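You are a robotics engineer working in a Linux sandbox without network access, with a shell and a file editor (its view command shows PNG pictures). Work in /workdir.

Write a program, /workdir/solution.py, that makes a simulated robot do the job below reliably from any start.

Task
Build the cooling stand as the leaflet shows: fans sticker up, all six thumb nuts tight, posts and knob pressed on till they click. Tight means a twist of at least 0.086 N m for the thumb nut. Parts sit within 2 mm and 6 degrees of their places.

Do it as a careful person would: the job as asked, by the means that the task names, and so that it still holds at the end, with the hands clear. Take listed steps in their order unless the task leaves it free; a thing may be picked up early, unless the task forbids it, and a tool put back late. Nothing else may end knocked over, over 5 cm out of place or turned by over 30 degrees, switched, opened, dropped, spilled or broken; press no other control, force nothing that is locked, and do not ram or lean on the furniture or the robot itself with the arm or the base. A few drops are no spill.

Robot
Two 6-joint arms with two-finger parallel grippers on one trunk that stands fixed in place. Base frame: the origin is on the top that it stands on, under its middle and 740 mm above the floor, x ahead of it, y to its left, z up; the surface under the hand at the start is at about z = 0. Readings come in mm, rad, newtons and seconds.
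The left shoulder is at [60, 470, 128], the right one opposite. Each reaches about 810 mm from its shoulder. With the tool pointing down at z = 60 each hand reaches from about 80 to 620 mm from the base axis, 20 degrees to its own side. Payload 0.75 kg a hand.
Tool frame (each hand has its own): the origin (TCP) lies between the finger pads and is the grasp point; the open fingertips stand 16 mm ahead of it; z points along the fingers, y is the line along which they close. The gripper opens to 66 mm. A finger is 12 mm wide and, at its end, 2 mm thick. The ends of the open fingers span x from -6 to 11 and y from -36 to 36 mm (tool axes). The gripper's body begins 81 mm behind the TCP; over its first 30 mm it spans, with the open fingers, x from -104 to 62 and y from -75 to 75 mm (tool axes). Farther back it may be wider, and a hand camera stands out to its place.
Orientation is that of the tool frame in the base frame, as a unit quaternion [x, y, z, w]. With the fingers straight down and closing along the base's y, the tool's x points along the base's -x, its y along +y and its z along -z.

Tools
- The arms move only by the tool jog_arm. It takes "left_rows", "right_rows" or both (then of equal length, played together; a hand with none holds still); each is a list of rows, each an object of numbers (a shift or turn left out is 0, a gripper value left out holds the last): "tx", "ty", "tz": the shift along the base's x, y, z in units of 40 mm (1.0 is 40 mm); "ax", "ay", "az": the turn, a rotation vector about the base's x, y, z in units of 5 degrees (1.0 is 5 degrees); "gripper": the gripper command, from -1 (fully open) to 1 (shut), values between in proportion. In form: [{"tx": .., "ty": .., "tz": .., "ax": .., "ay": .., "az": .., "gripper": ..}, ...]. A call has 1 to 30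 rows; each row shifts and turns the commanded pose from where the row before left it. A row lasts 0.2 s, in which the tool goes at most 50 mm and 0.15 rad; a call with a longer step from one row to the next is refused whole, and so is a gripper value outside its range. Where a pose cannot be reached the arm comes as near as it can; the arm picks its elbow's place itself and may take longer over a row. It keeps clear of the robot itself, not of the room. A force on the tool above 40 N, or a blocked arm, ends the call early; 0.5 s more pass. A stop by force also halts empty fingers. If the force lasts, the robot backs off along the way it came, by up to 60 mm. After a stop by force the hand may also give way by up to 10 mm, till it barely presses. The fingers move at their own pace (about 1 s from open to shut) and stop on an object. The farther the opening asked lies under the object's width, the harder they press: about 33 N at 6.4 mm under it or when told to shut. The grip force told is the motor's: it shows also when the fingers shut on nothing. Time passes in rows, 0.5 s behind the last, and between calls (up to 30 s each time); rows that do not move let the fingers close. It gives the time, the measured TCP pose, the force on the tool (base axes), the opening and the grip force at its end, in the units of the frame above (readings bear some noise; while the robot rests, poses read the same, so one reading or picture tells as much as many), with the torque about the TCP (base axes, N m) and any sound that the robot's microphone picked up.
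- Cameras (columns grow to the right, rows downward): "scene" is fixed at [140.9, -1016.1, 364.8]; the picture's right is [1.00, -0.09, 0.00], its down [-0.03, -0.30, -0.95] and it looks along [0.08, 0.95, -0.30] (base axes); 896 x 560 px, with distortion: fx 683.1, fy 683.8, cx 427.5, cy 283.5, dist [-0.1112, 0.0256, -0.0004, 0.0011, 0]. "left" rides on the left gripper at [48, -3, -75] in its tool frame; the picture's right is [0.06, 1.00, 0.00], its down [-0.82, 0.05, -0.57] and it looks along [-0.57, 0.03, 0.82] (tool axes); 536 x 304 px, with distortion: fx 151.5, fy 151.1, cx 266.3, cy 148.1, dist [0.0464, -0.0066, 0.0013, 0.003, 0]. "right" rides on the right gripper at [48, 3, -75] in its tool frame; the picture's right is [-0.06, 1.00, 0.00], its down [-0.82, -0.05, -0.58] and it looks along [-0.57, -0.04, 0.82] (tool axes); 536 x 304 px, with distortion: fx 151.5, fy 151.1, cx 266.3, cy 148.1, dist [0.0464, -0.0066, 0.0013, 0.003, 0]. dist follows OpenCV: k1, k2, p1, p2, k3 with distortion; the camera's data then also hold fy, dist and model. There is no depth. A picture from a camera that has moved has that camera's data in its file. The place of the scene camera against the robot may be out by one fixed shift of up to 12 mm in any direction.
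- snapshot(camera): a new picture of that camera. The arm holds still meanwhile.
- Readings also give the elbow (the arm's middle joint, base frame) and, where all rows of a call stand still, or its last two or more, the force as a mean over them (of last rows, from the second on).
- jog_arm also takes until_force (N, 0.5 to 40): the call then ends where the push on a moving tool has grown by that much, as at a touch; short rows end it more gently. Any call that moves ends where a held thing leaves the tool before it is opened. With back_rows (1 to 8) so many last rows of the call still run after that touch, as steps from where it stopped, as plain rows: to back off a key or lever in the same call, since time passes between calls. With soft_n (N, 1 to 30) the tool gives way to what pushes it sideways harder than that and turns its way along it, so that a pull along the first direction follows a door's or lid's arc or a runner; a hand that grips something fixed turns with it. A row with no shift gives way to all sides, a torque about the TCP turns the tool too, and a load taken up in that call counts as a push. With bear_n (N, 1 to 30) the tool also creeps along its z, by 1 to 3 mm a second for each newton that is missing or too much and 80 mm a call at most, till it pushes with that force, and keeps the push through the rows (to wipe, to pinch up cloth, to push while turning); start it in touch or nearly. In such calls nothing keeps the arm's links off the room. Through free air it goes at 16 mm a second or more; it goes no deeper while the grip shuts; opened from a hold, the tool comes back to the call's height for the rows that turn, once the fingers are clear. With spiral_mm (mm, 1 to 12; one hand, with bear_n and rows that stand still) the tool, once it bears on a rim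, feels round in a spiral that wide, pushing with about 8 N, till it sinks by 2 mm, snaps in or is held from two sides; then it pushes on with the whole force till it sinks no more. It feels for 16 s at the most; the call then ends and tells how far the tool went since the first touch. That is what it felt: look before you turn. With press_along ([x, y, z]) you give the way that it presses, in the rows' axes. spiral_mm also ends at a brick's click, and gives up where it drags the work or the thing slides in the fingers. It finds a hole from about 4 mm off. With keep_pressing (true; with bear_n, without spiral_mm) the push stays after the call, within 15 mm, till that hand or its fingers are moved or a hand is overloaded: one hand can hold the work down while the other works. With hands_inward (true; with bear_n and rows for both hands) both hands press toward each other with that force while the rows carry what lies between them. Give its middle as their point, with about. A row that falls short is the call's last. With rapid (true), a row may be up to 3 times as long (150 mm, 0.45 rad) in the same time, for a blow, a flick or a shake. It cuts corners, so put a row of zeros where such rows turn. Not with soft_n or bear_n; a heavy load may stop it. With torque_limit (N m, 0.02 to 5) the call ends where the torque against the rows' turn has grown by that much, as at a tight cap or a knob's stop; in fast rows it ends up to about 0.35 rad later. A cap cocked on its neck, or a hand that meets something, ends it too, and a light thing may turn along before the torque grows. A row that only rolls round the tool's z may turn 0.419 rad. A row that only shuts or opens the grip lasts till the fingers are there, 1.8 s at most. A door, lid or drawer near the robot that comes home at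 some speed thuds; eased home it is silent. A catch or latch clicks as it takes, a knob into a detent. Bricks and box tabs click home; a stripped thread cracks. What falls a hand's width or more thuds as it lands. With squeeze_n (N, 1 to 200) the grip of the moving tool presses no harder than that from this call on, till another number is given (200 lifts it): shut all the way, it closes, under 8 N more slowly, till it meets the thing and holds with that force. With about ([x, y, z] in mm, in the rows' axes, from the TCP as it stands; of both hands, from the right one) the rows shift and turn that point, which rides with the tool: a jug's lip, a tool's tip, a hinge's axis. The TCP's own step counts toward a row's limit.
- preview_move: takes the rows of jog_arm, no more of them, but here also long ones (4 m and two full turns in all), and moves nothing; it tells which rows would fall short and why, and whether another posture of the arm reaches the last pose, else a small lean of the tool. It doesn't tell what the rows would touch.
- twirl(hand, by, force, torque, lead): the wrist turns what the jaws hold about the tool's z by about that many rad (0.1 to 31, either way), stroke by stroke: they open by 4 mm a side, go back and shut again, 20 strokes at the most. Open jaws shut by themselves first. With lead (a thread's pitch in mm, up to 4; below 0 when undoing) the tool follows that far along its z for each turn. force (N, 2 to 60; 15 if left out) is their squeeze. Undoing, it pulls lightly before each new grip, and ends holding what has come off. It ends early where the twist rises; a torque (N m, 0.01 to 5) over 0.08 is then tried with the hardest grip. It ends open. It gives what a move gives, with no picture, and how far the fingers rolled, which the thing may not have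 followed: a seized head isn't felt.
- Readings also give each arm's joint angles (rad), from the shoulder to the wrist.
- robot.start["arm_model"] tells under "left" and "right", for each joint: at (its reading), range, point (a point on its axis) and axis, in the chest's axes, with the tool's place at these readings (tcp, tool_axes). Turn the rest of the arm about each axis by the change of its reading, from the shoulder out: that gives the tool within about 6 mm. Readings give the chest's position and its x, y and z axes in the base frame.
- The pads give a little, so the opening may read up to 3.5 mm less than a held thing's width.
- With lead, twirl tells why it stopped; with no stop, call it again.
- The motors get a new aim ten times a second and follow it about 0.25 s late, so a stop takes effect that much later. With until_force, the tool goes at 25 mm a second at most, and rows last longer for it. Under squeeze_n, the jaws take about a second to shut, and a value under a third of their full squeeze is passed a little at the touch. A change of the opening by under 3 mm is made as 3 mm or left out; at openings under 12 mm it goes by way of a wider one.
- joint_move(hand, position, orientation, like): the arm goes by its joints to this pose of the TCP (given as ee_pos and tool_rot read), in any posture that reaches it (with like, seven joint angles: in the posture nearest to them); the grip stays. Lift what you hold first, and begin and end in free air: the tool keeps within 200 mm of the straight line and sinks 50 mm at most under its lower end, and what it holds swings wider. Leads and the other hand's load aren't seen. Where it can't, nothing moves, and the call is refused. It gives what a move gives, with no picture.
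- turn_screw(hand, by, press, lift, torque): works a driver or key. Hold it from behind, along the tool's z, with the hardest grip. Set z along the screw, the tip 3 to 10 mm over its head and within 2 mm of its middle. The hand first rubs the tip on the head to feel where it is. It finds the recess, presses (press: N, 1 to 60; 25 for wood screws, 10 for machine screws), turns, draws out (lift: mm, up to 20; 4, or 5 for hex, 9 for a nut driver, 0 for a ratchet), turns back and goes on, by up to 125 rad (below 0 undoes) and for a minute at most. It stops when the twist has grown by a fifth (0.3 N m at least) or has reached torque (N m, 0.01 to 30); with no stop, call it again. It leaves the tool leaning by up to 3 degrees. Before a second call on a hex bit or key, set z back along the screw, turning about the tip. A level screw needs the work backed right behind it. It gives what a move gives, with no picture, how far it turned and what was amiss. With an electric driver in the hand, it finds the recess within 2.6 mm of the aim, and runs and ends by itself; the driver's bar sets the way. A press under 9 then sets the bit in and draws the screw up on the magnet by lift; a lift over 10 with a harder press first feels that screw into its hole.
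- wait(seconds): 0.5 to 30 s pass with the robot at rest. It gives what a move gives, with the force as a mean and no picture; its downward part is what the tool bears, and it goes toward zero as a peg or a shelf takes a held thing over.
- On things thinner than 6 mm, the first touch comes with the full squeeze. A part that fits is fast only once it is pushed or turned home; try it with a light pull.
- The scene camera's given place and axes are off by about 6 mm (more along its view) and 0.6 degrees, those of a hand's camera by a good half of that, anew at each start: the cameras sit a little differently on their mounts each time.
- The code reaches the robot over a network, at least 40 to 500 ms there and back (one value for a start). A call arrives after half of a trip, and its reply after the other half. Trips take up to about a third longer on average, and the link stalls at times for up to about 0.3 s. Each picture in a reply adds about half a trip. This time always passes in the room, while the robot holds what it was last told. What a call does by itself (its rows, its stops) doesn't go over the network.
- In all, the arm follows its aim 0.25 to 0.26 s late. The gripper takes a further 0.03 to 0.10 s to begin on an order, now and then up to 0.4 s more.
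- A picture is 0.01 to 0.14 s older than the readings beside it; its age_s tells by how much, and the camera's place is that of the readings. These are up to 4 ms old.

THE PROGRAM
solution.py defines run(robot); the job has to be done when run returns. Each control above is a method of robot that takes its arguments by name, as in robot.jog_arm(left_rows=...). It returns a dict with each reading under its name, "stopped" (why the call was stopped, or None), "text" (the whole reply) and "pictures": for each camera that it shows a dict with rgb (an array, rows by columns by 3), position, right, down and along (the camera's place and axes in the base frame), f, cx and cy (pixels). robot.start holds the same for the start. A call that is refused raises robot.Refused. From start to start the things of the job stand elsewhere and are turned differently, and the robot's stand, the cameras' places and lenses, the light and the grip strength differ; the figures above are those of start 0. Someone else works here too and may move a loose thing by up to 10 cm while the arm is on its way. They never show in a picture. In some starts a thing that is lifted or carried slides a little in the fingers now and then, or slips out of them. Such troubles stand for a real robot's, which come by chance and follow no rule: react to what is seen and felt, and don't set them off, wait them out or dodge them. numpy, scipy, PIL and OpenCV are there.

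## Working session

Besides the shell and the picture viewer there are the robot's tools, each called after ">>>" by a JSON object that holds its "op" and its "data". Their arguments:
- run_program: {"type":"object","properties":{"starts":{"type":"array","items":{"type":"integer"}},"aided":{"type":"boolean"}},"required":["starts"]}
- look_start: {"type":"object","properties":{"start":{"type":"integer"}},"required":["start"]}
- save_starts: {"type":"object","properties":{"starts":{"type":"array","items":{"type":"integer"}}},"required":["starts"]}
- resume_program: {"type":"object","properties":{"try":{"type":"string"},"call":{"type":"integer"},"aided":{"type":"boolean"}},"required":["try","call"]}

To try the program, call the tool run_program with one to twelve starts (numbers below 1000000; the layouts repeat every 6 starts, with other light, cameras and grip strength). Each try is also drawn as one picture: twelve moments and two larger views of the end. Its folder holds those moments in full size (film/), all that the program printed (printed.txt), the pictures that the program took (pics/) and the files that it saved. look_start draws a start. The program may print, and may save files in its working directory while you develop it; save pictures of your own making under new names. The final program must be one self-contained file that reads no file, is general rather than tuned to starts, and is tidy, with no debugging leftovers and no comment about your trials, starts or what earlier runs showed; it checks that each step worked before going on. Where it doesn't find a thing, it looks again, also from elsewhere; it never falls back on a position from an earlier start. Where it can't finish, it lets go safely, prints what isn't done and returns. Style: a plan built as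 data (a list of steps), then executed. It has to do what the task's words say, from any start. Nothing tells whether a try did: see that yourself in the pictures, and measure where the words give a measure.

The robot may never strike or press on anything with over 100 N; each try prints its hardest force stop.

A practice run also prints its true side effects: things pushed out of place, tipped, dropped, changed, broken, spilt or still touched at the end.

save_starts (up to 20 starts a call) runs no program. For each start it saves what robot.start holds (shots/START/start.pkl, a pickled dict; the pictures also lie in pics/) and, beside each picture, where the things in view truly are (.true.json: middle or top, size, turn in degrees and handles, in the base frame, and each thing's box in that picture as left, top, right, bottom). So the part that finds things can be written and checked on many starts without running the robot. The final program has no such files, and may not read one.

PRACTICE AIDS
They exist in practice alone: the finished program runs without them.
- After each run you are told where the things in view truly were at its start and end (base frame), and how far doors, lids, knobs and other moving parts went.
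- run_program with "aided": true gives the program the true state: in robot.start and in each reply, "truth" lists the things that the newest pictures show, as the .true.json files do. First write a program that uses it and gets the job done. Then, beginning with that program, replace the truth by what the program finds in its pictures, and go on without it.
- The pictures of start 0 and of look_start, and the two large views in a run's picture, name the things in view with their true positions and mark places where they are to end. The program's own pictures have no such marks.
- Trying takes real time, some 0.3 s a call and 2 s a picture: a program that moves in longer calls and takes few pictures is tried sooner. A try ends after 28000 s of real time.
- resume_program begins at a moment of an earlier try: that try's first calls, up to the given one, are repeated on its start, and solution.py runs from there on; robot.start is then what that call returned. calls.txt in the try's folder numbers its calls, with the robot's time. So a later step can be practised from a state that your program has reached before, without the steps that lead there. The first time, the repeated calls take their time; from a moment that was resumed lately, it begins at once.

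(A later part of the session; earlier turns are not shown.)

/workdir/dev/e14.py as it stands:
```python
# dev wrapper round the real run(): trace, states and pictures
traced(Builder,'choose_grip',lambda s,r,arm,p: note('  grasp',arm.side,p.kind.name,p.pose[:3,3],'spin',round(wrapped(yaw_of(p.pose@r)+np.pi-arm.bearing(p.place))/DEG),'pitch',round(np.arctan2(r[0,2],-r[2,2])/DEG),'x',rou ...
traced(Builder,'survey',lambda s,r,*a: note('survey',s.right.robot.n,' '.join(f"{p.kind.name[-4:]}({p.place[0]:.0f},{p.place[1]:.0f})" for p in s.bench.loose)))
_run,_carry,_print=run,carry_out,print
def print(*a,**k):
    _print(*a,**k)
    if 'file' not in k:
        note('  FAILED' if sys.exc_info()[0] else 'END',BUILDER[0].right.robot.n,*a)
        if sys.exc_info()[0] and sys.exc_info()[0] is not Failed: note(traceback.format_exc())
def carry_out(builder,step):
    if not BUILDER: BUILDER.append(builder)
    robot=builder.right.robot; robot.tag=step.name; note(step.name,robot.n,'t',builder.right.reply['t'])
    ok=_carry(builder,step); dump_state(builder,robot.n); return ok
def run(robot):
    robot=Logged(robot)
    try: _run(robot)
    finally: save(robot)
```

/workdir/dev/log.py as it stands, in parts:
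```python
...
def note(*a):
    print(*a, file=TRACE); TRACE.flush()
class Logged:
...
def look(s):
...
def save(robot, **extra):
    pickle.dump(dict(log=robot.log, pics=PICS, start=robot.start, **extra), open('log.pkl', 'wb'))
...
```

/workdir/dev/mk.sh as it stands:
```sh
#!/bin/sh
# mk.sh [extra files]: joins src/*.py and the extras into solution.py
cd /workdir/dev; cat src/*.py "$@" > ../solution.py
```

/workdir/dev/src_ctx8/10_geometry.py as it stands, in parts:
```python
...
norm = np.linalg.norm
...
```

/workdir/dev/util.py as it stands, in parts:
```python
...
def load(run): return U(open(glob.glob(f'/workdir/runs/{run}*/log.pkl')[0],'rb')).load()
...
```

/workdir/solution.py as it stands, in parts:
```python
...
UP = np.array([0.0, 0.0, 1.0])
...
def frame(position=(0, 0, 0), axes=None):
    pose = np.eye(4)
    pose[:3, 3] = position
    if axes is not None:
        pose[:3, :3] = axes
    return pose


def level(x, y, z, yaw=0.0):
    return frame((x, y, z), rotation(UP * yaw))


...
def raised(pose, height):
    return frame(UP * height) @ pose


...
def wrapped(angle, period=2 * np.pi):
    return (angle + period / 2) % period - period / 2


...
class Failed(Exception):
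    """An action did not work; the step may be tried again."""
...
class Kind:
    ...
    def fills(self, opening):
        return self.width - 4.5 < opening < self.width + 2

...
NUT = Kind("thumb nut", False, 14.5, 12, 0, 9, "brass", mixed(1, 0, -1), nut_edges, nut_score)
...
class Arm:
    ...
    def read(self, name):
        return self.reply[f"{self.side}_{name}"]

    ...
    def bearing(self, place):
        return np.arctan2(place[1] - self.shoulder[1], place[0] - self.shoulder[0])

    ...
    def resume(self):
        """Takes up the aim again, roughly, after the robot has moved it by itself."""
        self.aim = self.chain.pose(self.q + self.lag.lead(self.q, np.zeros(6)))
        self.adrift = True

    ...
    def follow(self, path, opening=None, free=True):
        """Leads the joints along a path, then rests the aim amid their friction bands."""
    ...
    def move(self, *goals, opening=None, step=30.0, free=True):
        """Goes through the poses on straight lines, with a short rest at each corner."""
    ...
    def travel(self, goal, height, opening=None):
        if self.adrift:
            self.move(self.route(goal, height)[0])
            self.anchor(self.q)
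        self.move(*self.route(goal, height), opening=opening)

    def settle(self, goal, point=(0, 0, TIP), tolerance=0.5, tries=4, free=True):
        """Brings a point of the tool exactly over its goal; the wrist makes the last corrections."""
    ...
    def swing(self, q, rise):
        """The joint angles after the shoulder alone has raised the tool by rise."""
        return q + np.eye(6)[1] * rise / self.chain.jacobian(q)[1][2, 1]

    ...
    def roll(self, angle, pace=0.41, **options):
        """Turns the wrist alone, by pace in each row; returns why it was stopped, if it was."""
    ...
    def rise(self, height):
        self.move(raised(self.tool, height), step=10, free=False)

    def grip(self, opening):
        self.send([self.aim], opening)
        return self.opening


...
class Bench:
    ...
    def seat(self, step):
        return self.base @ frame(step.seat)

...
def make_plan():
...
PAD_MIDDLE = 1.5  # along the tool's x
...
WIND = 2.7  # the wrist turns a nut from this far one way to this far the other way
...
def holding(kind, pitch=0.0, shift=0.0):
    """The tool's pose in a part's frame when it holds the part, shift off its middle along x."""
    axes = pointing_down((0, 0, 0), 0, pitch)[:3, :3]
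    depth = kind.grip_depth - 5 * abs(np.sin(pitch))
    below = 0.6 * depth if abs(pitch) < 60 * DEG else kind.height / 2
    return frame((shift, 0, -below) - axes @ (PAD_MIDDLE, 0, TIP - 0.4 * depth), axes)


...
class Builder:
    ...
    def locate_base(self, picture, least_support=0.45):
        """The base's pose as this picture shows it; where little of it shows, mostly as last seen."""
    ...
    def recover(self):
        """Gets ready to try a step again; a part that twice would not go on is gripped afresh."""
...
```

View /workdir/v/a.png

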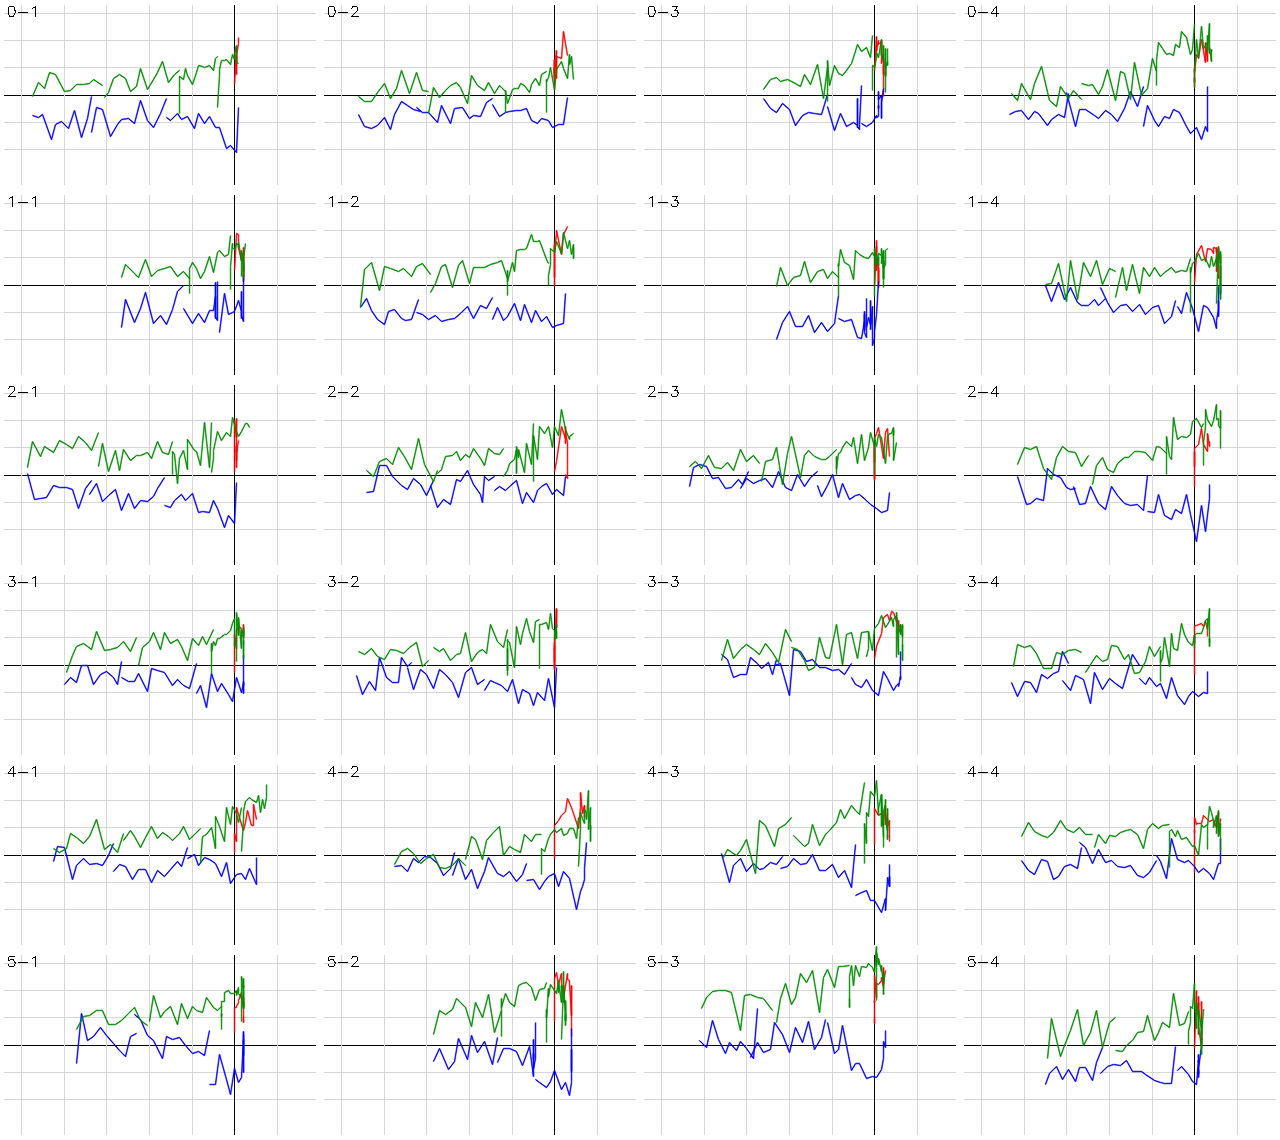

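```bash
cd /workdir/dev; cat > a94.py <<'E'
import pickle
import numpy as np
def w(a,p=360): return (a+p/2)%p-p/2
C=pickle.load(open('curves.pkl','rb'))
R=[]
for k,v in C.items():
    ref=v[0][1][0,4]; top=max(w(ref-r[:,4]).max() for _,r in v); first=w(ref-v[0][1][:,4]).max()
    S=[]
    for j,(way,r) in enumerate(v):
        a=w(ref-r[:,4])
        for i in range(1,len(r)): S.append((a[i],way,way*(a[i]-a[i-1]),-r[i,3],10.1*r[i,2],j,i))
    S=np.array(S); R.append((k,top,S))
    free=S[(S[:,0]<-35)&(S[:,2]>=1)]
    print(k,'further: first stroke',first,'at most',top,'free fwd/back %.3f %.3f'%(free[free[:,1]>0,3].mean(),free[free[:,1]<0,3].mean()))
for name,sh in(('from the program stop',0),('from the farthest angle',1)):
    print(name)
    for lo,hi in((-100,-60),(-60,-45),(-45,-35),(-35,-28),(-28,-22),(-22,-17),(-17,-12),(-12,-8),(-8,-4),(-4,0),(0,4),(4,8),(8,20)):
        o=[]
        for way in(1,-1):
            X=np.vstack([S[(S[:,0]-sh*t>=lo)&(S[:,0]-sh*t<hi)&(S[:,1]==way)&(S[:,2]>=1)&(S[:,6]>1)] for _,t,S in R])
            o.append(f"n{len(X):3d} moment {X[:,3].mean():+.3f} aim {X[:,4].mean():+.3f}" if len(X) else '')
        print(f'{lo:4d}..{hi:4d}',' | '.join(o))
X=np.vstack([S[(S[:,1]>0)&(S[:,2]<1)&(S[:,6]>3)&(S[:,0]>-1)] for _,t,S in R]); print('slipping',len(X),X[:,3].mean(),X[:,3].std())
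E
python3 a94.py
```

```text
0-1 further: first stroke 2.0 at most 2.0 free fwd/back 0.091 -0.063
0-2 further: first stroke 6.0 at most 9.0 free fwd/back 0.050 -0.027
0-3 further: first stroke 4.0 at most 6.0 free fwd/back 0.043 -0.030
0-4 further: first stroke 6.0 at most 8.0 free fwd/back 0.063 -0.064
1-1 further: first stroke 4.0 at most 5.0 free fwd/back 0.014 -0.093
1-2 further: first stroke 6.0 at most 9.0 free fwd/back 0.083 -0.054
1-3 further: first stroke 2.0 at most 6.0 free fwd/back 0.041 -0.101
1-4 further: first stroke 11.0 at most 12.0 free fwd/back 0.078 0.007
2-1 further: first stroke 2.0 at most 7.0 free fwd/back 0.084 -0.064
2-2 further: first stroke 6.0 at most 9.0 free fwd/back 0.017 -0.015
2-3 further: first stroke 7.0 at most 10.0 free fwd/back 0.051 -0.006
2-4 further: first stroke 7.0 at most 12.0 free fwd/back 0.058 -0.043
3-1 further: first stroke 4.0 at most 4.0 free fwd/back 0.088 -0.013
3-2 further: first stroke 1.0 at most 1.0 free fwd/back 0.029 -0.036
3-3 further: first stroke 12.0 at most 13.0 free fwd/back 0.034 -0.003
3-4 further: first stroke 6.0 at most 7.0 free fwd/back 0.034 -0.073
4-1 further: first stroke 10.0 at most 15.0 free fwd/back 0.033 -0.020
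4-2 further: first stroke 14.0 at most 17.0 free fwd/back 0.029 -0.026
4-3 further: first stroke 7.0 at most 7.0 free fwd/back 0.026 -0.017
4-4 further: first stroke 12.0 at most 12.0 free fwd/back 0.057 -0.039
5-1 further: first stroke 4.0 at most 4.0 free fwd/back 0.068 -0.012
5-2 further: first stroke 8.0 at most 8.0 free fwd/back 0.083 -0.057
5-3 further: first stroke 5.0 at most 5.0 free fwd/back 0.092 -0.070
5-4 further: first stroke 3.0 at most 4.0 free fwd/back 0.067 -0.075
from the program stop
-100.. -60 n118 moment +0.056 aim +0.059 | n163 moment -0.036 aim -0.050
 -60.. -45 n100 moment +0.053 aim +0.056 | n110 moment -0.039 aim -0.056
 -45.. -35 n 80 moment +0.061 aim +0.063 | n 80 moment -0.048 aim -0.052
 -35.. -28 n 63 moment +0.073 aim +0.073 | n 53 moment -0.060 aim -0.056
 -28.. -22 n 59 moment +0.075 aim +0.064 | n 44 moment -0.069 aim -0.069
 -22.. -17 n 60 moment +0.097 aim +0.078 | n 38 moment -0.079 aim -0.063
 -17.. -12 n 62 moment +0.120 aim +0.103 | n 44 moment -0.100 aim -0.085
 -12..  -8 n 58 moment +0.142 aim +0.118 | n 37 moment -0.122 aim -0.090
  -8..  -4 n 54 moment +0.150 aim +0.127 | n 38 moment -0.118 aim -0.104
  -4..   0 n 70 moment +0.167 aim +0.137 | n 45 moment -0.144 aim -0.115
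   0..   4 n127 moment +0.183 aim +0.150 | n 36 moment -0.152 aim -0.113
   4..   8 n 96 moment +0.187 aim +0.146 | n 18 moment -0.143 aim -0.092
   8..  20 n 67 moment +0.220 aim +0.146 | n 10 moment -0.127 aim -0.107
from the farthest angle
-100.. -60 n170 moment +0.051 aim +0.053 | n219 moment -0.032 aim -0.049
 -60.. -45 n112 moment +0.063 aim +0.065 | n115 moment -0.047 aim -0.058
 -45.. -35 n 92 moment +0.070 aim +0.068 | n 75 moment -0.065 aim -0.055
 -35.. -28 n 66 moment +0.084 aim +0.070 | n 55 moment -0.073 aim -0.066
 -28.. -22 n 78 moment +0.108 aim +0.087 | n 47 moment -0.092 aim -0.075
 -22.. -17 n 63 moment +0.124 aim +0.105 | n 45 moment -0.105 aim -0.085
 -17.. -12 n 80 moment +0.155 aim +0.125 | n 47 moment -0.114 aim -0.096
 -12..  -8 n 77 moment +0.175 aim +0.139 | n 45 moment -0.142 aim -0.117
  -8..  -4 n110 moment +0.195 aim +0.154 | n 36 moment -0.163 aim -0.124
  -4..   0 n137 moment +0.190 aim +0.152 | n 29 moment -0.148 aim -0.104
   0..   4 n 29 moment +0.200 aim +0.146 | 
   4..   8  | 
   8..  20  | 
slipping 364 0.13488900743494966 0.07046969035989167
```

```bash
cd /workdir/dev
cat > a95.py <<'E'
import pickle,glob,sys
import numpy as np
def w(a,p=360): return (a+p/2)%p-p/2
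heard=set()
for d in sorted(glob.glob(f'/workdir/runs/{sys.argv[1]}_start*')):
    L=pickle.load(open(d+'/log.pkl','rb'))['log']
    heard|={str(e['r'].get('heard')) for e in L}
    for tag in [f'thumb nut {k}' for k in range(1,7)]:
        E=[(i,e) for i,e in enumerate(L) if e['tag']==tag and 'torque_limit' in e['k']]
        if not E: continue
        i0=E[0][0]; p=np.array(E[-1][1]['r']['right_ee_pos'][:2])
        def nut(T):
            N=[t for t in T if t['name']=='thumb nut' and t['centre'][2]>50 and np.linalg.norm(np.array(t['centre'][:2])-p)<22]
            return min(N,key=lambda t:np.linalg.norm(np.array(t['centre'][:2])-p)) if N else None
        tot=0; last=None; q=None; left=top=0; firsts=[]
        for e in L[i0-2:]:
            r=e['r']; n=nut(r['truth']) if r.get('truth') else None
            qq=r['right_joint angles'][6] if 'right_joint angles' in r else q
            if n:
                if last is not None:
                    dn=w(last-n['yaw'])
                    if 'torque_limit' in e['k'] and e['tag']==tag:
                        dq=np.degrees(qq-q); dn=dq+w(dn-dq); firsts.append((round(dq),round(dn)))
                    tot+=dn
                else: first=n
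                last=n['yaw']
            if e['tag']==tag: left=tot
            top=max(top,tot); q=qq
        by=[t for t in L[i0]['r']['truth'] if 'base' in t['name']][0]['yaw']
        print(d[-1],tag[-1],'yaw0 rel %4.0f'%(first['yaw']-by),'left at %.0f farthest %.0f'%(left,top),'end rel mod 60 %3.0f'%((first['yaw']-by-top)%60),firsts[0],firsts[-3:])
print(heard)
E
python3 a95.py 039
```

```text
0 1 yaw0 rel  194 left at 2175 farthest 2177 end rel mod 60  57 (304, 303) [(34, 16), (25, 12), (15, 0)]
0 2 yaw0 rel  191 left at 2179 farthest 2188 end rel mod 60  43 (303, 307) [(303, 303), (83, 73), (13, 0)]
0 3 yaw0 rel  237 left at 2235 farthest 2241 end rel mod 60  36 (303, 302) [(302, 302), (134, 135), (4, 0)]
0 4 yaw0 rel  202 left at 2227 farthest 2235 end rel mod 60   7 (303, 299) [(303, 301), (120, 123), (6, 0)]
1 1 yaw0 rel  197 left at 2184 farthest 2189 end rel mod 60  48 (308, 306) [(307, 306), (26, 25), (27, 16)]
1 2 yaw0 rel  230 left at 2176 farthest 2185 end rel mod 60  25 (307, 310) [(307, 307), (24, 17), (12, 11)]
1 3 yaw0 rel  208 left at 2233 farthest 2239 end rel mod 60   9 (306, 306) [(306, 307), (95, 90), (23, 0)]
1 4 yaw0 rel  135 left at 2174 farthest 2186 end rel mod 60  49 (307, 299) [(307, 306), (38, 33), (26, 9)]
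2 1 yaw0 rel  226 left at 2185 farthest 2193 end rel mod 60  13 (310, 313) [(310, 300), (19, 23), (22, 9)]
2 2 yaw0 rel  233 left at 2163 farthest 2172 end rel mod 60  41 (308, 307) [(309, 305), (306, 309), (20, 12)]
2 3 yaw0 rel  214 left at 2163 farthest 2173 end rel mod 60  21 (308, 306) [(309, 301), (234, 231), (9, 7)]
2 4 yaw0 rel  234 left at 2223 farthest 2235 end rel mod 60  39 (308, 301) [(309, 305), (77, 84), (3, 4)]
3 1 yaw0 rel  193 left at 2188 farthest 2192 end rel mod 60  41 (313, 305) [(34, 13), (3, 7), (2, 0)]
3 2 yaw0 rel  227 left at 2171 farthest 2172 end rel mod 60  35 (312, 311) [(312, 305), (296, 304), (22, 4)]
3 3 yaw0 rel  261 left at 2181 farthest 2194 end rel mod 60  47 (312, 308) [(312, 310), (305, 303), (30, 10)]
3 4 yaw0 rel  171 left at 2223 farthest 2230 end rel mod 60  41 (312, 309) [(312, 310), (27, 27), (19, 15)]
4 1 yaw0 rel  220 left at 2170 farthest 2184 end rel mod 60  16 (309, 311) [(309, 306), (13, 9), (9, 9)]
4 2 yaw0 rel  219 left at 2167 farthest 2184 end rel mod 60  15 (308, 309) [(308, 305), (307, 308), (30, 20)]
4 3 yaw0 rel  225 left at 2237 farthest 2244 end rel mod 60  21 (308, 308) [(307, 309), (95, 87), (29, 3)]
4 4 yaw0 rel  225 left at 2184 farthest 2196 end rel mod 60   9 (307, 305) [(307, 308), (30, 30), (5, 6)]
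5 1 yaw0 rel  228 left at 2196 farthest 2200 end rel mod 60   8 (307, 310) [(33, 20), (2, 0), (32, 1)]
5 2 yaw0 rel  206 left at 2181 farthest 2189 end rel mod 60  57 (306, 300) [(307, 308), (63, 47), (3, 0)]
5 3 yaw0 rel  186 left at 2171 farthest 2176 end rel mod 60  50 (306, 308) [(34, 12), (2, 6), (4, 0)]
5 4 yaw0 rel  117 left at 2170 farthest 2174 end rel mod 60  43 (306, 304) [(306, 310), (306, 305), (30, 26)]
{'None'}
```

```bash
cd /workdir/dev; cat > a96.py <<'E'
import pickle,sys
import numpy as np
from scipy.optimize import least_squares
def w(a,p=360): return (a+p/2)%p-p/2
C=pickle.load(open('curves.pkl','rb')); D=[]; names=list(C); tops=[]
for n,(k,v) in enumerate(C.items()):
    ref=v[0][1][0,4]; tops.append(max(w(ref-r[:,4]).max() for _,r in v))
    for j,(way,r) in enumerate(v):
        a=w(ref-r[:,4]); wr=r[:,1]
        for i in range(2,len(r)):
            if way*(a[i]-a[i-2])>=0.6*abs(wr[i]-wr[i-2]) and way*(a[i]-a[i-1])>=1: D.append((n,int(k[0]),a[i],way,-r[i,3]))
D=np.array(D); N=len(names); n=D[:,0].astype(int); s=D[:,1].astype(int)
def model(x):
    k,back,f,b,t0=x[0]/1000,x[1],x[2:8],x[8:8+N],x[8+N:]
    z=D[:,2]-t0[n]; ramp=k*np.logaddexp(0,z/1.5)*1.5
    return b[n]+D[:,3]*(f[s]+ramp*np.where(D[:,3]>0,1,back))
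x=least_squares(lambda x:np.r_[(model(x)-D[:,4])/0.045,x[8:8+N]/0.03],np.r_[4,1,[.05]*6,[0]*N,[-28]*N])
cov=np.linalg.inv(x.jac.T@x.jac); sd=np.sqrt(np.diag(cov)); x=x.x
print('slope mNm/deg %.2f +-%.2f back ratio %.2f'%(x[0],sd[0],x[1]),'friction',x[2:8].round(3),'resid',np.std(model(x)-D[:,4]).round(3))
t0=x[8+N:]; L=-t0*x[0]/1000; F=(np.array(tops)-t0)*x[0]/1000
for i in range(0,N,4): print(names[i][0],'left',L[i:i+4].round(3),'farthest',F[i:i+4].round(3),'+-',(sd[8+N+i:8+N+i+4]*x[0]/1000).round(3))
print('left',L.mean().round(3),L.std().round(3),'farthest',F.mean().round(3),F.std().round(3))
E
python3 a96.py; python3 - <<'E'
import pickle,glob,numpy as np
for d in sorted(glob.glob('/workdir/runs/03[59]_start*')):
    L=pickle.load(open(d+'/log.pkl','rb'))['log']
    g=[e['r']['right_grip_force'] for e in L if 'torque_limit' in e['k']]
    if g: print(d[-11:],np.median(g),end='; ')
E
```

```text
slope mNm/deg 4.00 +-0.18 back ratio 0.85 friction [0.061 0.06  0.04  0.041 0.031 0.06 ] resid 0.043
0 left [0.12  0.111 0.136 0.132] farthest [0.128 0.147 0.16  0.164] +- [0.011 0.01  0.012 0.011]
1 left [0.113 0.117 0.102 0.108] farthest [0.133 0.153 0.126 0.156] +- [0.012 0.011 0.014 0.011]
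2 left [0.17  0.111 0.136 0.149] farthest [0.198 0.147 0.176 0.197] +- [0.01 0.01 0.01 0.01]
3 left [0.104 0.166 0.089 0.128] farthest [0.12  0.17  0.141 0.156] +- [0.012 0.01  0.011 0.011]
4 left [0.125 0.126 0.167 0.114] farthest [0.185 0.194 0.195 0.162] +- [0.01  0.01  0.011 0.01 ]
5 left [0.1   0.153 0.162 0.11 ] farthest [0.116 0.185 0.182 0.126] +- [0.013 0.011 0.011 0.013]
left 0.127 0.023 farthest 0.159 0.026
035_start76 27.0; 035_start77 33.0; 035_start78 31.95; 035_start79 32.0; 035_start81 33.0; 035_start82 32.9; 035_start83 33.0; 035_start84 33.0; 035_start85 25.9; 035_start86 33.0; 035_start87 27.0; /039_start0 33.0; /039_start1 28.0; /039_start2 33.0; /039_start3 31.05; /039_start4 32.9; /039_start5 27.9; 
```

```bash
cd /workdir/dev; cat > e21.py <<'E'
# paired test of finishing strokes: each from the nut undone by some 25 degrees
RESULT={}
def true_nut(B,step):
    top=B.bench.seat(step)[:3,3]; T=B.right.robot.truth
    nuts=[t for t in T if t['name']=='thumb nut' and t['centre'][2]>50]; base=[t for t in T if 'base' in t['name']][0]
    return base['yaw']-min(nuts,key=lambda t:norm(np.array(t['centre'][:2])-top[:2]))['yaw'],np.array(base['centre'][:2])
def take(B,step,wind,afresh,offset=2.0,shut=True):
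    arm=B.right
    def at():
        top=B.bench.seat(step)[:3,3]+UP
        return level(*top,arm.bearing(top)+wind)@holding(NUT)@frame((PAD_MIDDLE-offset,0,0))
    if afresh or arm.adrift:
        arm.travel(raised(at(),22),at()[2,3]+22,NUT.width+10); B.locate_base(arm.look(),0); arm.move(raised(at(),4),step=8)
    else:
        arm.follow([arm.swing(arm.q,3)],free=False); arm.roll(-wind-arm.q[5])
    arm.settle(at(),tolerance=0.8,tries=3)
    if not NUT.fills(arm.grip(0)): raise Failed('no grip')
    arm.follow([arm.swing(arm.q,-1.5)],free=False)
WAYS=dict(medium=(0.6,0.101),fast=(0.6,0.201),rapid=(0.8,0.41),slow=(0.6,0.051),twirl=None)
def trial(B,step,name,ref):
    arm=B.right; out=[]
    for k in range(5):
        if wrapped(true_nut(B,step)[0]-ref,360)<-14: break
        take(B,step,1.8-0.2*k,k==0,0.5); arm.roll(-0.45,0.23); arm.grip(NUT.width+10)
    a,b=true_nut(B,step); out.append((wrapped(a-ref,360),0,0,0,''))
    for k in range(4 if WAYS[name] else 2):
        take(B,step,WIND-0.17*k,k==0)
        if WAYS[name]: stopped=arm.roll(*WAYS[name])
        else:
            r=arm.take(arm.robot.twirl(hand='right',by=1.0,force=60,torque=0.25)); arm.resume(); stopped=r['text'].splitlines()[-1][:200]
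        o,f=arm.opening,norm(arm.read('wrist_force')[:2]); arm.grip(NUT.width+10)
        a,c=true_nut(B,step); out.append((wrapped(a-ref,360),o,f,norm(c-b),str(stopped or '')+arm.sounds)); b=c
    arm.rise(20); note('  TRIAL',step.name,name,out); RESULT.setdefault(step.name,[]).append((name,out))
def run(robot):
    robot=Logged(robot); plan=make_plan(); names=list(WAYS)
    try:
        B=Builder(robot); BUILDER.append(B)
        for step in plan:
            if step.kind and (step.name not in [f'thumb nut {k}' for k in (1,2,3,4)] and not (step.kind.square and step.name[-1] in '12')): continue
            carry_out(B,step)
            if step.kind is NUT:
                robot.tag='test '+step.name; ref=true_nut(B,step)[0]; names=names[1:]+names[:1]
                for name in names:
                    try: trial(B,step,name,ref)
                    except Exception as f: note('  test failed',name,f if isinstance(f,Failed) else traceback.format_exc()); B.recover()
    finally: save(robot,result=RESULT)
E
./mk.sh log.py e14.py e21.py; python3 -c "import ast;ast.parse(open('../solution.py').read())"
```

```text
(no output)
```

>>> {"op": "run_program", "data": {"starts": [1,3,4,5], "aided": true}}

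```text
start 1: the program ran to its end; ended at 2905 s after 1695 calls; force stops 0; side effects: none; picture: runs/040_start1/film.png
truly, at the start (base frame, mm): cooling stand base middle [258.0, -204.0, 31.0], turned -87.0 degrees; dust filter middle [95.0, -29.0, 4.0], turned -55.0 degrees; white fan middle [179.0, -5.0, 8.0], turned -99.0 degrees; finger guard middle [269.0, -416.0, 11.0], turned -96.0 degrees; dust filter middle [212.0, 108.0, 4.0], turned -75.0 degrees; white fan middle [256.0, -3.0, 8.0], turned -76.0 degrees; finger guard middle [351.0, -425.0, 11.0], turned -96.0 degrees; dust filter middle [308.0, 114.0, 4.0], turned -89.0 degrees; white fan middle [414.0, -20.0, 8.0], turned -74.0 degrees; finger guard middle [432.0, -434.0, 11.0], turned -96.0 degrees; thumb nut middle [312.0, 1.0, 6.0], turned 90.0 degrees; thumb nut middle [434.0, -184.0, 6.0], turned 111.0 degrees; thumb nut middle [367.0, -115.0, 6.0], turned 115.0 degrees; thumb nut middle [431.0, -243.0, 6.0], turned 63.0 degrees; thumb nut middle [377.0, -239.0, 6.0], turned 102.0 degrees; thumb nut middle [393.0, -282.0, 6.0], turned 78.0 degrees
truly, at the end (base frame, mm): cooling stand base middle [255.0, -206.0, 31.0], turned -86.0 degrees; dust filter middle [270.0, -205.0, 32.0], turned 94.0 degrees; white fan middle [179.0, -5.0, 8.0], turned -99.0 degrees; finger guard middle [270.0, -205.0, 52.0], turned 4.0 degrees; dust filter middle [265.0, -130.0, 32.0], turned -86.0 degrees; white fan middle [270.0, -204.0, 43.0], turned -86.0 degrees; finger guard middle [264.0, -131.0, 52.0], turned 4.0 degrees; dust filter middle [308.0, 114.0, 4.0], turned -89.0 degrees; white fan middle [265.0, -130.0, 43.0], turned 3.0 degrees; finger guard middle [432.0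, -434.0, 11.0], turned -96.0 degrees; thumb nut middle [244.0, -111.0, 60.0], turned 41.0 degrees; thumb nut middle [434.0, -184.0, 6.0], turned 111.0 degrees; thumb nut middle [292.0, -223.0, 60.0], turned 45.0 degrees; thumb nut middle [431.0, -243.0, 6.0], turned 63.0 degrees; thumb nut middle [286.0, -149.0, 60.0], turned 130.0 degrees; thumb nut middle [249.0, -186.0, 60.0], turned 78.0 degrees
fan 2: the fan is not where it was

start 3: the program ran to its end; ended at 2939 s after 1792 calls; force stops 0; side effects: none; picture: runs/040_start3/film.png
truly, at the start (base frame, mm): cooling stand base middle [241.0, -199.0, 31.0], turned -90.0 degrees; dust filter middle [115.0, -49.0, 4.0], turned -105.0 degrees; white fan middle [110.0, -134.0, 8.0], turned -82.0 degrees; finger guard middle [179.0, -389.0, 11.0], turned -95.0 degrees; dust filter middle [203.0, 118.0, 4.0], turned -91.0 degrees; white fan middle [275.0, 5.0, 8.0], turned -96.0 degrees; finger guard middle [260.0, -395.0, 11.0], turned -95.0 degrees; dust filter middle [472.0, 73.0, 4.0], turned -76.0 degrees; white fan middle [387.0, -6.0, 8.0], turned -94.0 degrees; finger guard middle [342.0, -402.0, 11.0], turned -95.0 degrees; thumb nut middle [403.0, -90.0, 6.0], turned 92.0 degrees; thumb nut middle [345.0, -140.0, 6.0], turned 78.0 degrees; thumb nut middle [351.0, -187.0, 6.0], turned 97.0 degrees; thumb nut middle [347.0, -268.0, 6.0], turned 122.0 degrees; thumb nut middle [415.0, -300.0, 6.0], turned 104.0 degrees; thumb nut middle [395.0, -208.0, 6.0], turned 99.0 degrees
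truly, at the end (base frame, mm): cooling stand base middle [241.0, -199.0, 31.0], turned -90.0 degrees; dust filter middle [256.0, -124.0, 32.0], turned 0.0 degrees; white fan middle [255.0, -200.0, 43.0], turned -90.0 degrees; finger guard middle [179.0, -389.0, 11.0], turned -95.0 degrees; dust filter middle [256.0, -199.0, 32.0], turned 180.0 degrees; white fan middle [256.0, -125.0, 43.0], turned -91.0 degrees; finger guard middle [256.0, -200.0, 52.0], turned -1.0 degrees; dust filter middle [472.0, 73.0, 4.0], turned -76.0 degrees; white fan middle [387.0, -6.0, 8.0], turned -94.0 degrees; finger guard middle [256.0, -125.0, 52.0], turned 0.0 degrees; thumb nut middle [276.0, -144.0, 60.0], turned 87.0 degrees; thumb nut middle [345.0, -140.0, 6.0], turned 78.0 degrees; thumb nut middle [276.0, -219.0, 60.0], turned 99.0 degrees; thumb nut middle [236.0, -179.0, 60.0], turned 88.0 degrees; thumb nut middle [415.0, -300.0, 6.0], turned 104.0 degrees; thumb nut middle [236.0, -104.0, 60.0], turned 151.0 degrees
thumb nut 1: the fingers did not close on the thumb nut

start 4: the program ran to its end; ended at 3161 s after 1755 calls; force stops 0; side effects: none; picture: runs/040_start4/film.png
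truly, at the start (base frame, mm): cooling stand base middle [248.0, -216.0, 31.0], turned -105.0 degrees; dust filter middle [151.0, 81.0, 4.0], turned -91.0 degrees; white fan middle [202.0, -13.0, 8.0], turned -84.0 degrees; finger guard middle [222.0, -420.0, 11.0], turned -94.0 degrees; dust filter middle [297.0, 93.0, 4.0], turned -76.0 degrees; white fan middle [279.0, 3.0, 8.0], turned -103.0 degrees; finger guard middle [304.0, -425.0, 11.0], turned -94.0 degrees; dust filter middle [435.0, 99.0, 4.0], turned -89.0 degrees; white fan middle [412.0, 1.0, 8.0], turned -78.0 degrees; finger guard middle [386.0, -431.0, 11.0], turned -94.0 degrees; thumb nut middle [434.0, -220.0, 6.0], turned 65.0 degrees; thumb nut middle [386.0, -138.0, 6.0], turned 104.0 degrees; thumb nut middle [388.0, -203.0, 6.0], turned 91.0 degrees; thumb nut middle [422.0, -281.0, 6.0], turned 82.0 degrees; thumb nut middle [386.0, -289.0, 6.0], turned 92.0 degrees; thumb nut middle [419.0, -331.0, 6.0], turned 111.0 degrees
truly, at the end (base frame, mm): cooling stand base middle [243.0, -221.0, 31.0], turned -106.0 degrees; dust filter middle [278.0, -153.0, 32.0], turned -106.0 degrees; white fan middle [258.0, -226.0, 43.0], turned -106.0 degrees; finger guard middle [222.0, -420.0, 11.0], turned -94.0 degrees; dust filter middle [257.0, -226.0, 32.0], turned -16.0 degrees; white fan middle [279.0, -154.0, 43.0], turned -16.0 degrees; finger guard middle [278.0, -153.0, 52.0], turned -16.0 degrees; dust filter middle [435.0, 99.0, 4.0], turned -89.0 degrees; white fan middle [412.0, 1.0, 8.0], turned -78.0 degrees; finger guard middle [257.0, -226.0, 52.0], turned -16.0 degrees; thumb nut middle [434.0, -220.0, 6.0], turned 65.0 degrees; thumb nut middle [292.0, -178.0, 60.0],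 turned 91.0 degrees; thumb nut middle [244.0, -201.0, 60.0], turned 66.0 degrees; thumb nut middle [422.0, -281.0, 6.0], turned 82.0 degrees; thumb nut middle [264.0, -129.0, 60.0], turned 93.0 degrees; thumb nut middle [271.0, -250.0, 60.0], turned 44.0 degrees

start 5: the program ran to its end; ended at 3202 s after 1706 calls; force stops 0; side effects: none; picture: runs/040_start5/film.png
truly, at the start (base frame, mm): cooling stand base middle [224.0, -209.0, 31.0], turned -68.0 degrees; dust filter middle [226.0, 123.0, 4.0], turned -82.0 degrees; white fan middle [145.0, 2.0, 8.0], turned -95.0 degrees; finger guard middle [261.0, -418.0, 11.0], turned -90.0 degrees; dust filter middle [296.0, 97.0, 4.0], turned -87.0 degrees; white fan middle [313.0, -8.0, 8.0], turned -90.0 degrees; finger guard middle [343.0, -418.0, 11.0], turned -90.0 degrees; dust filter middle [382.0, 123.0, 4.0], turned -77.0 degrees; white fan middle [429.0, 4.0, 8.0], turned -90.0 degrees; finger guard middle [425.0, -418.0, 11.0], turned -90.0 degrees; thumb nut middle [400.0, -47.0, 6.0], turned 59.0 degrees; thumb nut middle [425.0, -213.0, 6.0], turned 72.0 degrees; thumb nut middle [377.0, -118.0, 6.0], turned 103.0 degrees; thumb nut middle [371.0, -240.0, 6.0], turned 125.0 degrees; thumb nut middle [402.0, -284.0, 6.0], turned 84.0 degrees; thumb nut middle [427.0, -353.0, 6.0], turned 55.0 degrees
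truly, at the end (base frame, mm): cooling stand base middle [219.0, -215.0, 31.0], turned -68.0 degrees; dust filter middle [232.0, -210.0, 32.0], turned 111.0 degrees; white fan middle [204.0, -140.0, 43.0], turned -158.0 degrees; finger guard middle [232.0, -210.0, 52.0], turned -69.0 degrees; dust filter middle [204.0, -139.0, 32.0], turned 112.0 degrees; white fan middle [233.0, -209.0, 43.0], turned -159.0 degrees; finger guard middle [204.0, -140.0, 52.0], turned -69.0 degrees; dust filter middle [382.0, 123.0, 4.0], turned -77.0 degrees; white fan middle [429.0, 4.0, 8.0], turned -90.0 degrees; finger guard middle [425.0, -418.0, 11.0], turned -90.0 degrees; thumb nut middle [207.0, -198.0, 60.0], turned 72.0 degrees; thumb nut middle [258.0, -220.0, 60.0], turned 47.0 degrees; thumb nut middle [377.0, -118.0, 6.0], turned 103.0 degrees; thumb nut middle [179.0, -128.0, 60.0], turned 119.0 degrees; thumb nut middle [231.0, -151.0, 60.0], turned 123.0 degrees; thumb nut middle [427.0, -353.0, 6.0], turned 55.0 degrees
```

```bash
cd /workdir; cp dev/final_037.py solution.py
cat > dev/a97.py <<'E'
import pickle,glob
import numpy as np
A={}; texts={}
for d in sorted(glob.glob('/workdir/runs/040_start*')):
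    for k,v in pickle.load(open(d+'/log.pkl','rb'))['result'].items():
        top=max(o[0] for _,out in v for o in out)
        print(d[-1],k[-1],'top %2.0f'%top,' | '.join(n[:3]+' '+','.join('%.0f'%o[0] for o in out) for n,out in sorted(v)))
        for n,out in v:
            A.setdefault(n,[]).append([(o[0]-top,o[1],o[2],o[3]) for o in out[1:]])
            for o in out[1:]: texts[(n,o[4][:90])]=texts.get((n,o[4][:90]),0)+1
for n,v in A.items():
    v=np.array(v); print(n,len(v),'short of top, mean',v[:,:,0].mean(0).round(1),'worst',v[:,:,0].min(0),'least opening',v[:,:,1].min(),'force mean/max',v[:,:,2].mean().round(1),v[:,:,2].max().round(1),'drag',v[:,:,3].sum(1).mean().round(2))
for k,c in texts.items(): print(c,k)
E
python3 dev/a97.py; grep -h "test failed" runs/040_start*/trace.txt | cut -c1-160; grep -B8 -A3 "FAILED" runs/040_start3/trace.txt | cut -c1-160 | head -30
```

```text
1 1 top 10 fas -26,1,6,7,8 | med -24,0,4,5,6 | rap -23,7,9,10,10 | slo -24,1,3,4,5 | twi -24,4,5
1 2 top 16 fas -27,0,7,13,14 | med -27,0,7,10,12 | rap -25,8,14,15,16 | slo -25,1,8,9,10 | twi -27,2,9
1 3 top 13 fas -16,7,10,10,11 | med -17,7,8,9,9 | rap -34,-5,11,12,13 | slo -22,3,6,7,8 | twi -18,6,9
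1 4 top 13 fas -40,-10,0,4,9 | med -39,-10,-1,5,8 | rap -40,-2,9,12,13 | slo -38,-10,-1,4,6 | twi -18,7,10
3 1 top  6 fas -25,-2,2,4,4 | med -24,-2,1,2,2 | rap -23,4,6,6,6 | slo -23,-3,0,1,2 | twi -24,-2,1
3 2 top 10 fas -15,2,6,6,8 | med -15,2,4,5,5 | rap -16,0,7,9,10 | slo -38,-13,-5,2,3 | twi -15,4,6
3 3 top 12 fas -37,-9,-2,5,8 | med -37,-9,-1,5,7 | rap -37,-1,8,11,12 | slo -40,-9,-2,5,6 | twi -38,6,8
3 4 top 17 fas -16,7,12,14,15 | med -17,7,10,11,12 | rap -15,12,16,17,17 | slo -15,7,9,10,11 | twi -26,8,10
4 1 top  3 fas -23,-4,-2,-1,1 | med -24,-8,-4,-3,-2 | rap -23,-3,1,2,3 | slo -21,-5,-3,-2,-1 | twi -23,-4,-3
4 2 top 11 fas -34,-5,1,6,8 | med -34,-6,1,5,6 | rap -36,2,9,11,11 | slo -32,-6,2,5,6 | twi -34,5,7
4 3 top 21 fas -38,-9,16,18,19 | med -21,11,14,15,16 | rap -37,-5,20,21,21 | slo -26,7,14,15,16 | twi -38,2,5
4 4 top 15 fas -38,-9,-1,5,11 | med -38,-9,-1,6,10 | rap -39,0,10,14,15 | slo -35,-9,-1,6,9 | twi -16,8,11
5 1 top 16 fas -26,6,11,13,14 | med -18,7,11,11,12 | rap -18,13,15,16,16 | slo -16,6,10,11,11 | twi -17,8,11
5 2 top 13 fas -15,4,10,11,11 | med -15,7,8,9,10 | rap -19,1,11,12,13 | slo -29,-12,-2,2,4 | twi -18,5,10
5 3 top 13 fas -17,6,10,12,12 | med -18,5,8,9,10 | rap -17,9,11,13,13 | slo -26,4,7,8,9 | twi -18,8,9
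5 4 top  9 fas -19,1,5,7,7 | med -19,1,4,5,6 | rap -18,3,8,8,9 | slo -33,-16,-8,-1,2 | twi -21,1,4
fast 16 short of top, mean [-13.2  -6.7  -4.   -2.4] worst [-30. -16. -10.  -4.] least opening 13.3 force mean/max 3.1 9.5 drag 0.06
rapid 16 short of top, mean [-9.7 -2.1 -0.6  0. ] worst [-26.  -5.  -1.   0.] least opening 13.3 force mean/max 3.2 8.1 drag 0.06
slow 16 short of top, mean [-15.8 -10.1  -7.   -5.7] worst [-25. -17. -11.  -9.] least opening 13.3 force mean/max 3.7 9.1 drag 0.0
twirl 16 short of top, mean [-8.1 -5.4] worst [-19. -16.] least opening 13.4 force mean/max 3.7 8.1 drag 0.12
medium 16 short of top, mean [-12.2  -7.8  -5.6  -4.3] worst [-24. -16.  -9.  -5.] least opening 13.3 force mean/max 3.7 11.7 drag 0.0
64 ('fast', '')
64 ('rapid', '')
64 ('slow', '')
18 ('twirl', 'strokes: 1')
64 ('medium', '')
2 ('twirl', 'stopped: the arm has no room for the strokes')
6 ('twirl', 'strokes: 2')
4 ('twirl', 'stopped: the twist at the wrist rose to the torque asked for')
1 ('twirl', 'strokes: 4')
1 ('twirl', 'strokes: 3')
thumb nut 1 409 t 609.6
  grasp right thumb nut [ 403.29 -208.64   11.97] spin 0 pitch 0 x 2
   again 1.0 [ 403.26 -208.46   11.88   -0.04    0.1    37.28]
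  grasp right thumb nut [ 403.26 -208.46   11.88] spin 0 pitch 0 x 2
   again 1.0 [ 403.64 -208.47   11.83   -0.07    0.13   37.3 ]
   settle 419 0.36 dz 0.21 lean [-0.05 -0.04  0.2 ]
   settle 424 0.62 dz 1.59 lean [ 0.19 -0.07  0.04]
   grip 425 0 -> 0.0 23.8 tool [ 404.54 -207.74   20.62]
  FAILED 425 thumb nut 1: the fingers did not close on the thumb nut
   grip 426 12.0 -> 11.8 0.1 tool [ 404.64 -207.73   20.63]
   base again 0.99 106 [ 249.79 -199.06   28.29    0.01    0.03  -90.49]
   sought 439 [ 403.63 -208.48] [array([ 403.63, -289.48,    6.  ])]
```

```bash
cd /workdir/dev; cp -r src src_037; cat ed.py; grep -n "def take_nut" -A44 src/60_builder.py; grep -n '"screw_down"' -B2 -A6 src/*.py; grep -n "NUT_TWIST\|^WIND" src/*.py
```

```text
def sub(f,a,b,c=1):
    f={'G':'10_geometry','P':'20_picture','S':'30_base','K':'35_parts','A':'40_arm','B':'50_bench','U':'60_builder','R':'70_run'}.get(f,f); f=f'/workdir/dev/src/{f}.py'
    s=open(f).read(); assert s.count(a)>=1,(f,a); assert c!=1 or s.count(a)==1,(f,a,s.count(a)); open(f,'w').write(s.replace(a,b))
465:    def take_nut(self, step, offset, afresh):
466-        """Grips the nut on its stud with the wrist wound back, offset along the pads."""
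467-        arm = self.right
468-
469-        def wound():
470-            top = self.bench.seat(step)[:3, 3] + UP
471-            return level(*top, arm.bearing(top) + WIND) @ holding(NUT) @ frame((PAD_MIDDLE - offset, 0, 0))
472-
473-        if afresh or arm.adrift:
474-            arm.travel(raised(wound(), 22), wound()[2, 3] + 22, NUT.width + 10)
475-            self.locate_base(arm.look(), 0)
476-            arm.move(raised(wound(), 4), step=8)
477-        else:
478-            arm.follow([arm.swing(arm.q, 3)], free=False)
479-            arm.roll(-WIND - arm.q[5])
480-        arm.settle(wound(), tolerance=0.8, tries=3)
481-        if not NUT.fills(arm.grip(0)):
482-            raise Failed("the fingers did not close on the nut")
483-        arm.follow([arm.swing(arm.q, -1.5)], free=False)
484-
485-    def screw_down(self, step):
486-        """Turns the nut down in long strokes, and once it bears, slowly till it is tight."""
487-        arm, bears, tight = self.right, False, NUT_TWIST
488-        for stroke in range(20):
489-            self.take_nut(step, 2.0 if bears else 0.5, stroke % 4 == 0)
490-            note('   wound', round(arm.q[5], 2), apply(inverse(arm.tool), self.bench.seat(step)[:3, 3]))
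491-            if bears:
492-                stopped = arm.roll(0.6, 0.05, torque_limit=tight)
493-            else:
494-                stopped = arm.roll(WIND - arm.q[5], 0.2, torque_limit=0.045)
495-            note('   stroke', arm.robot.n, bears, round(arm.q[5], 2), apply(inverse(arm.tool), self.bench.seat(step)[:3, 3]), arm.opening, stopped, arm.sounds)
496-            arm.grip(NUT.width + 10)
497-            if bears and "torque" in str(stopped):
498-                arm.rise(20)
499-                return
500-            tight = max(tight - 0.015 * bears, 0.1)
501-            bears = bool(stopped) and not bears
502-        raise Failed("the nut does not come tight")
503-
504-    def press_home(self, step):
505-        """Presses on the part's top with the shut fingertips till it snaps home."""
506-        arm = self.right
507-        if "snap" in arm.sounds:
508-            return
509-        top = self.bench.seat(step)[:3, 3]
src/60_builder.py-19-                      STUD_HEIGHT, STUD_HEIGHT - top) for number, station in enumerate(STATIONS, 1)]
src/60_builder.py-20-        top += kind.height
src/60_builder.py:21:    for kind, fasten, places, floor, pin, play in ((NUT, "screw_down", STUDS, top, STUD_HEIGHT, 4),
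src/60_builder.py-22-                                                   (POST, "press_home", PEGS, 0, PEG_HEIGHT, 8.5),
src/60_builder.py-23-                                                   (KNOB, "press_home", [SHAFT], 0, PEG_HEIGHT, 8.5)):
src/60_builder.py-24-        plan += [Step(f"{kind.name} {number}", ("put_on", fasten, "check"), kind,
src/60_builder.py-25-                      place + (floor + kind.height) * UP, pin, play) for number, place in enumerate(places, 1)]
src/60_builder.py-26-    return plan + [Step("taking the hands away", ("withdraw",))]
src/60_builder.py-27-
src/60_builder.py:44:NUT_TWIST = 0.13  # N m, well over the least that counts as tight
src/60_builder.py:45:WIND = 2.7  # the wrist turns a nut from this far one way to this far the other way
src/60_builder.py:487:        arm, bears, tight = self.right, False, NUT_TWIST
```

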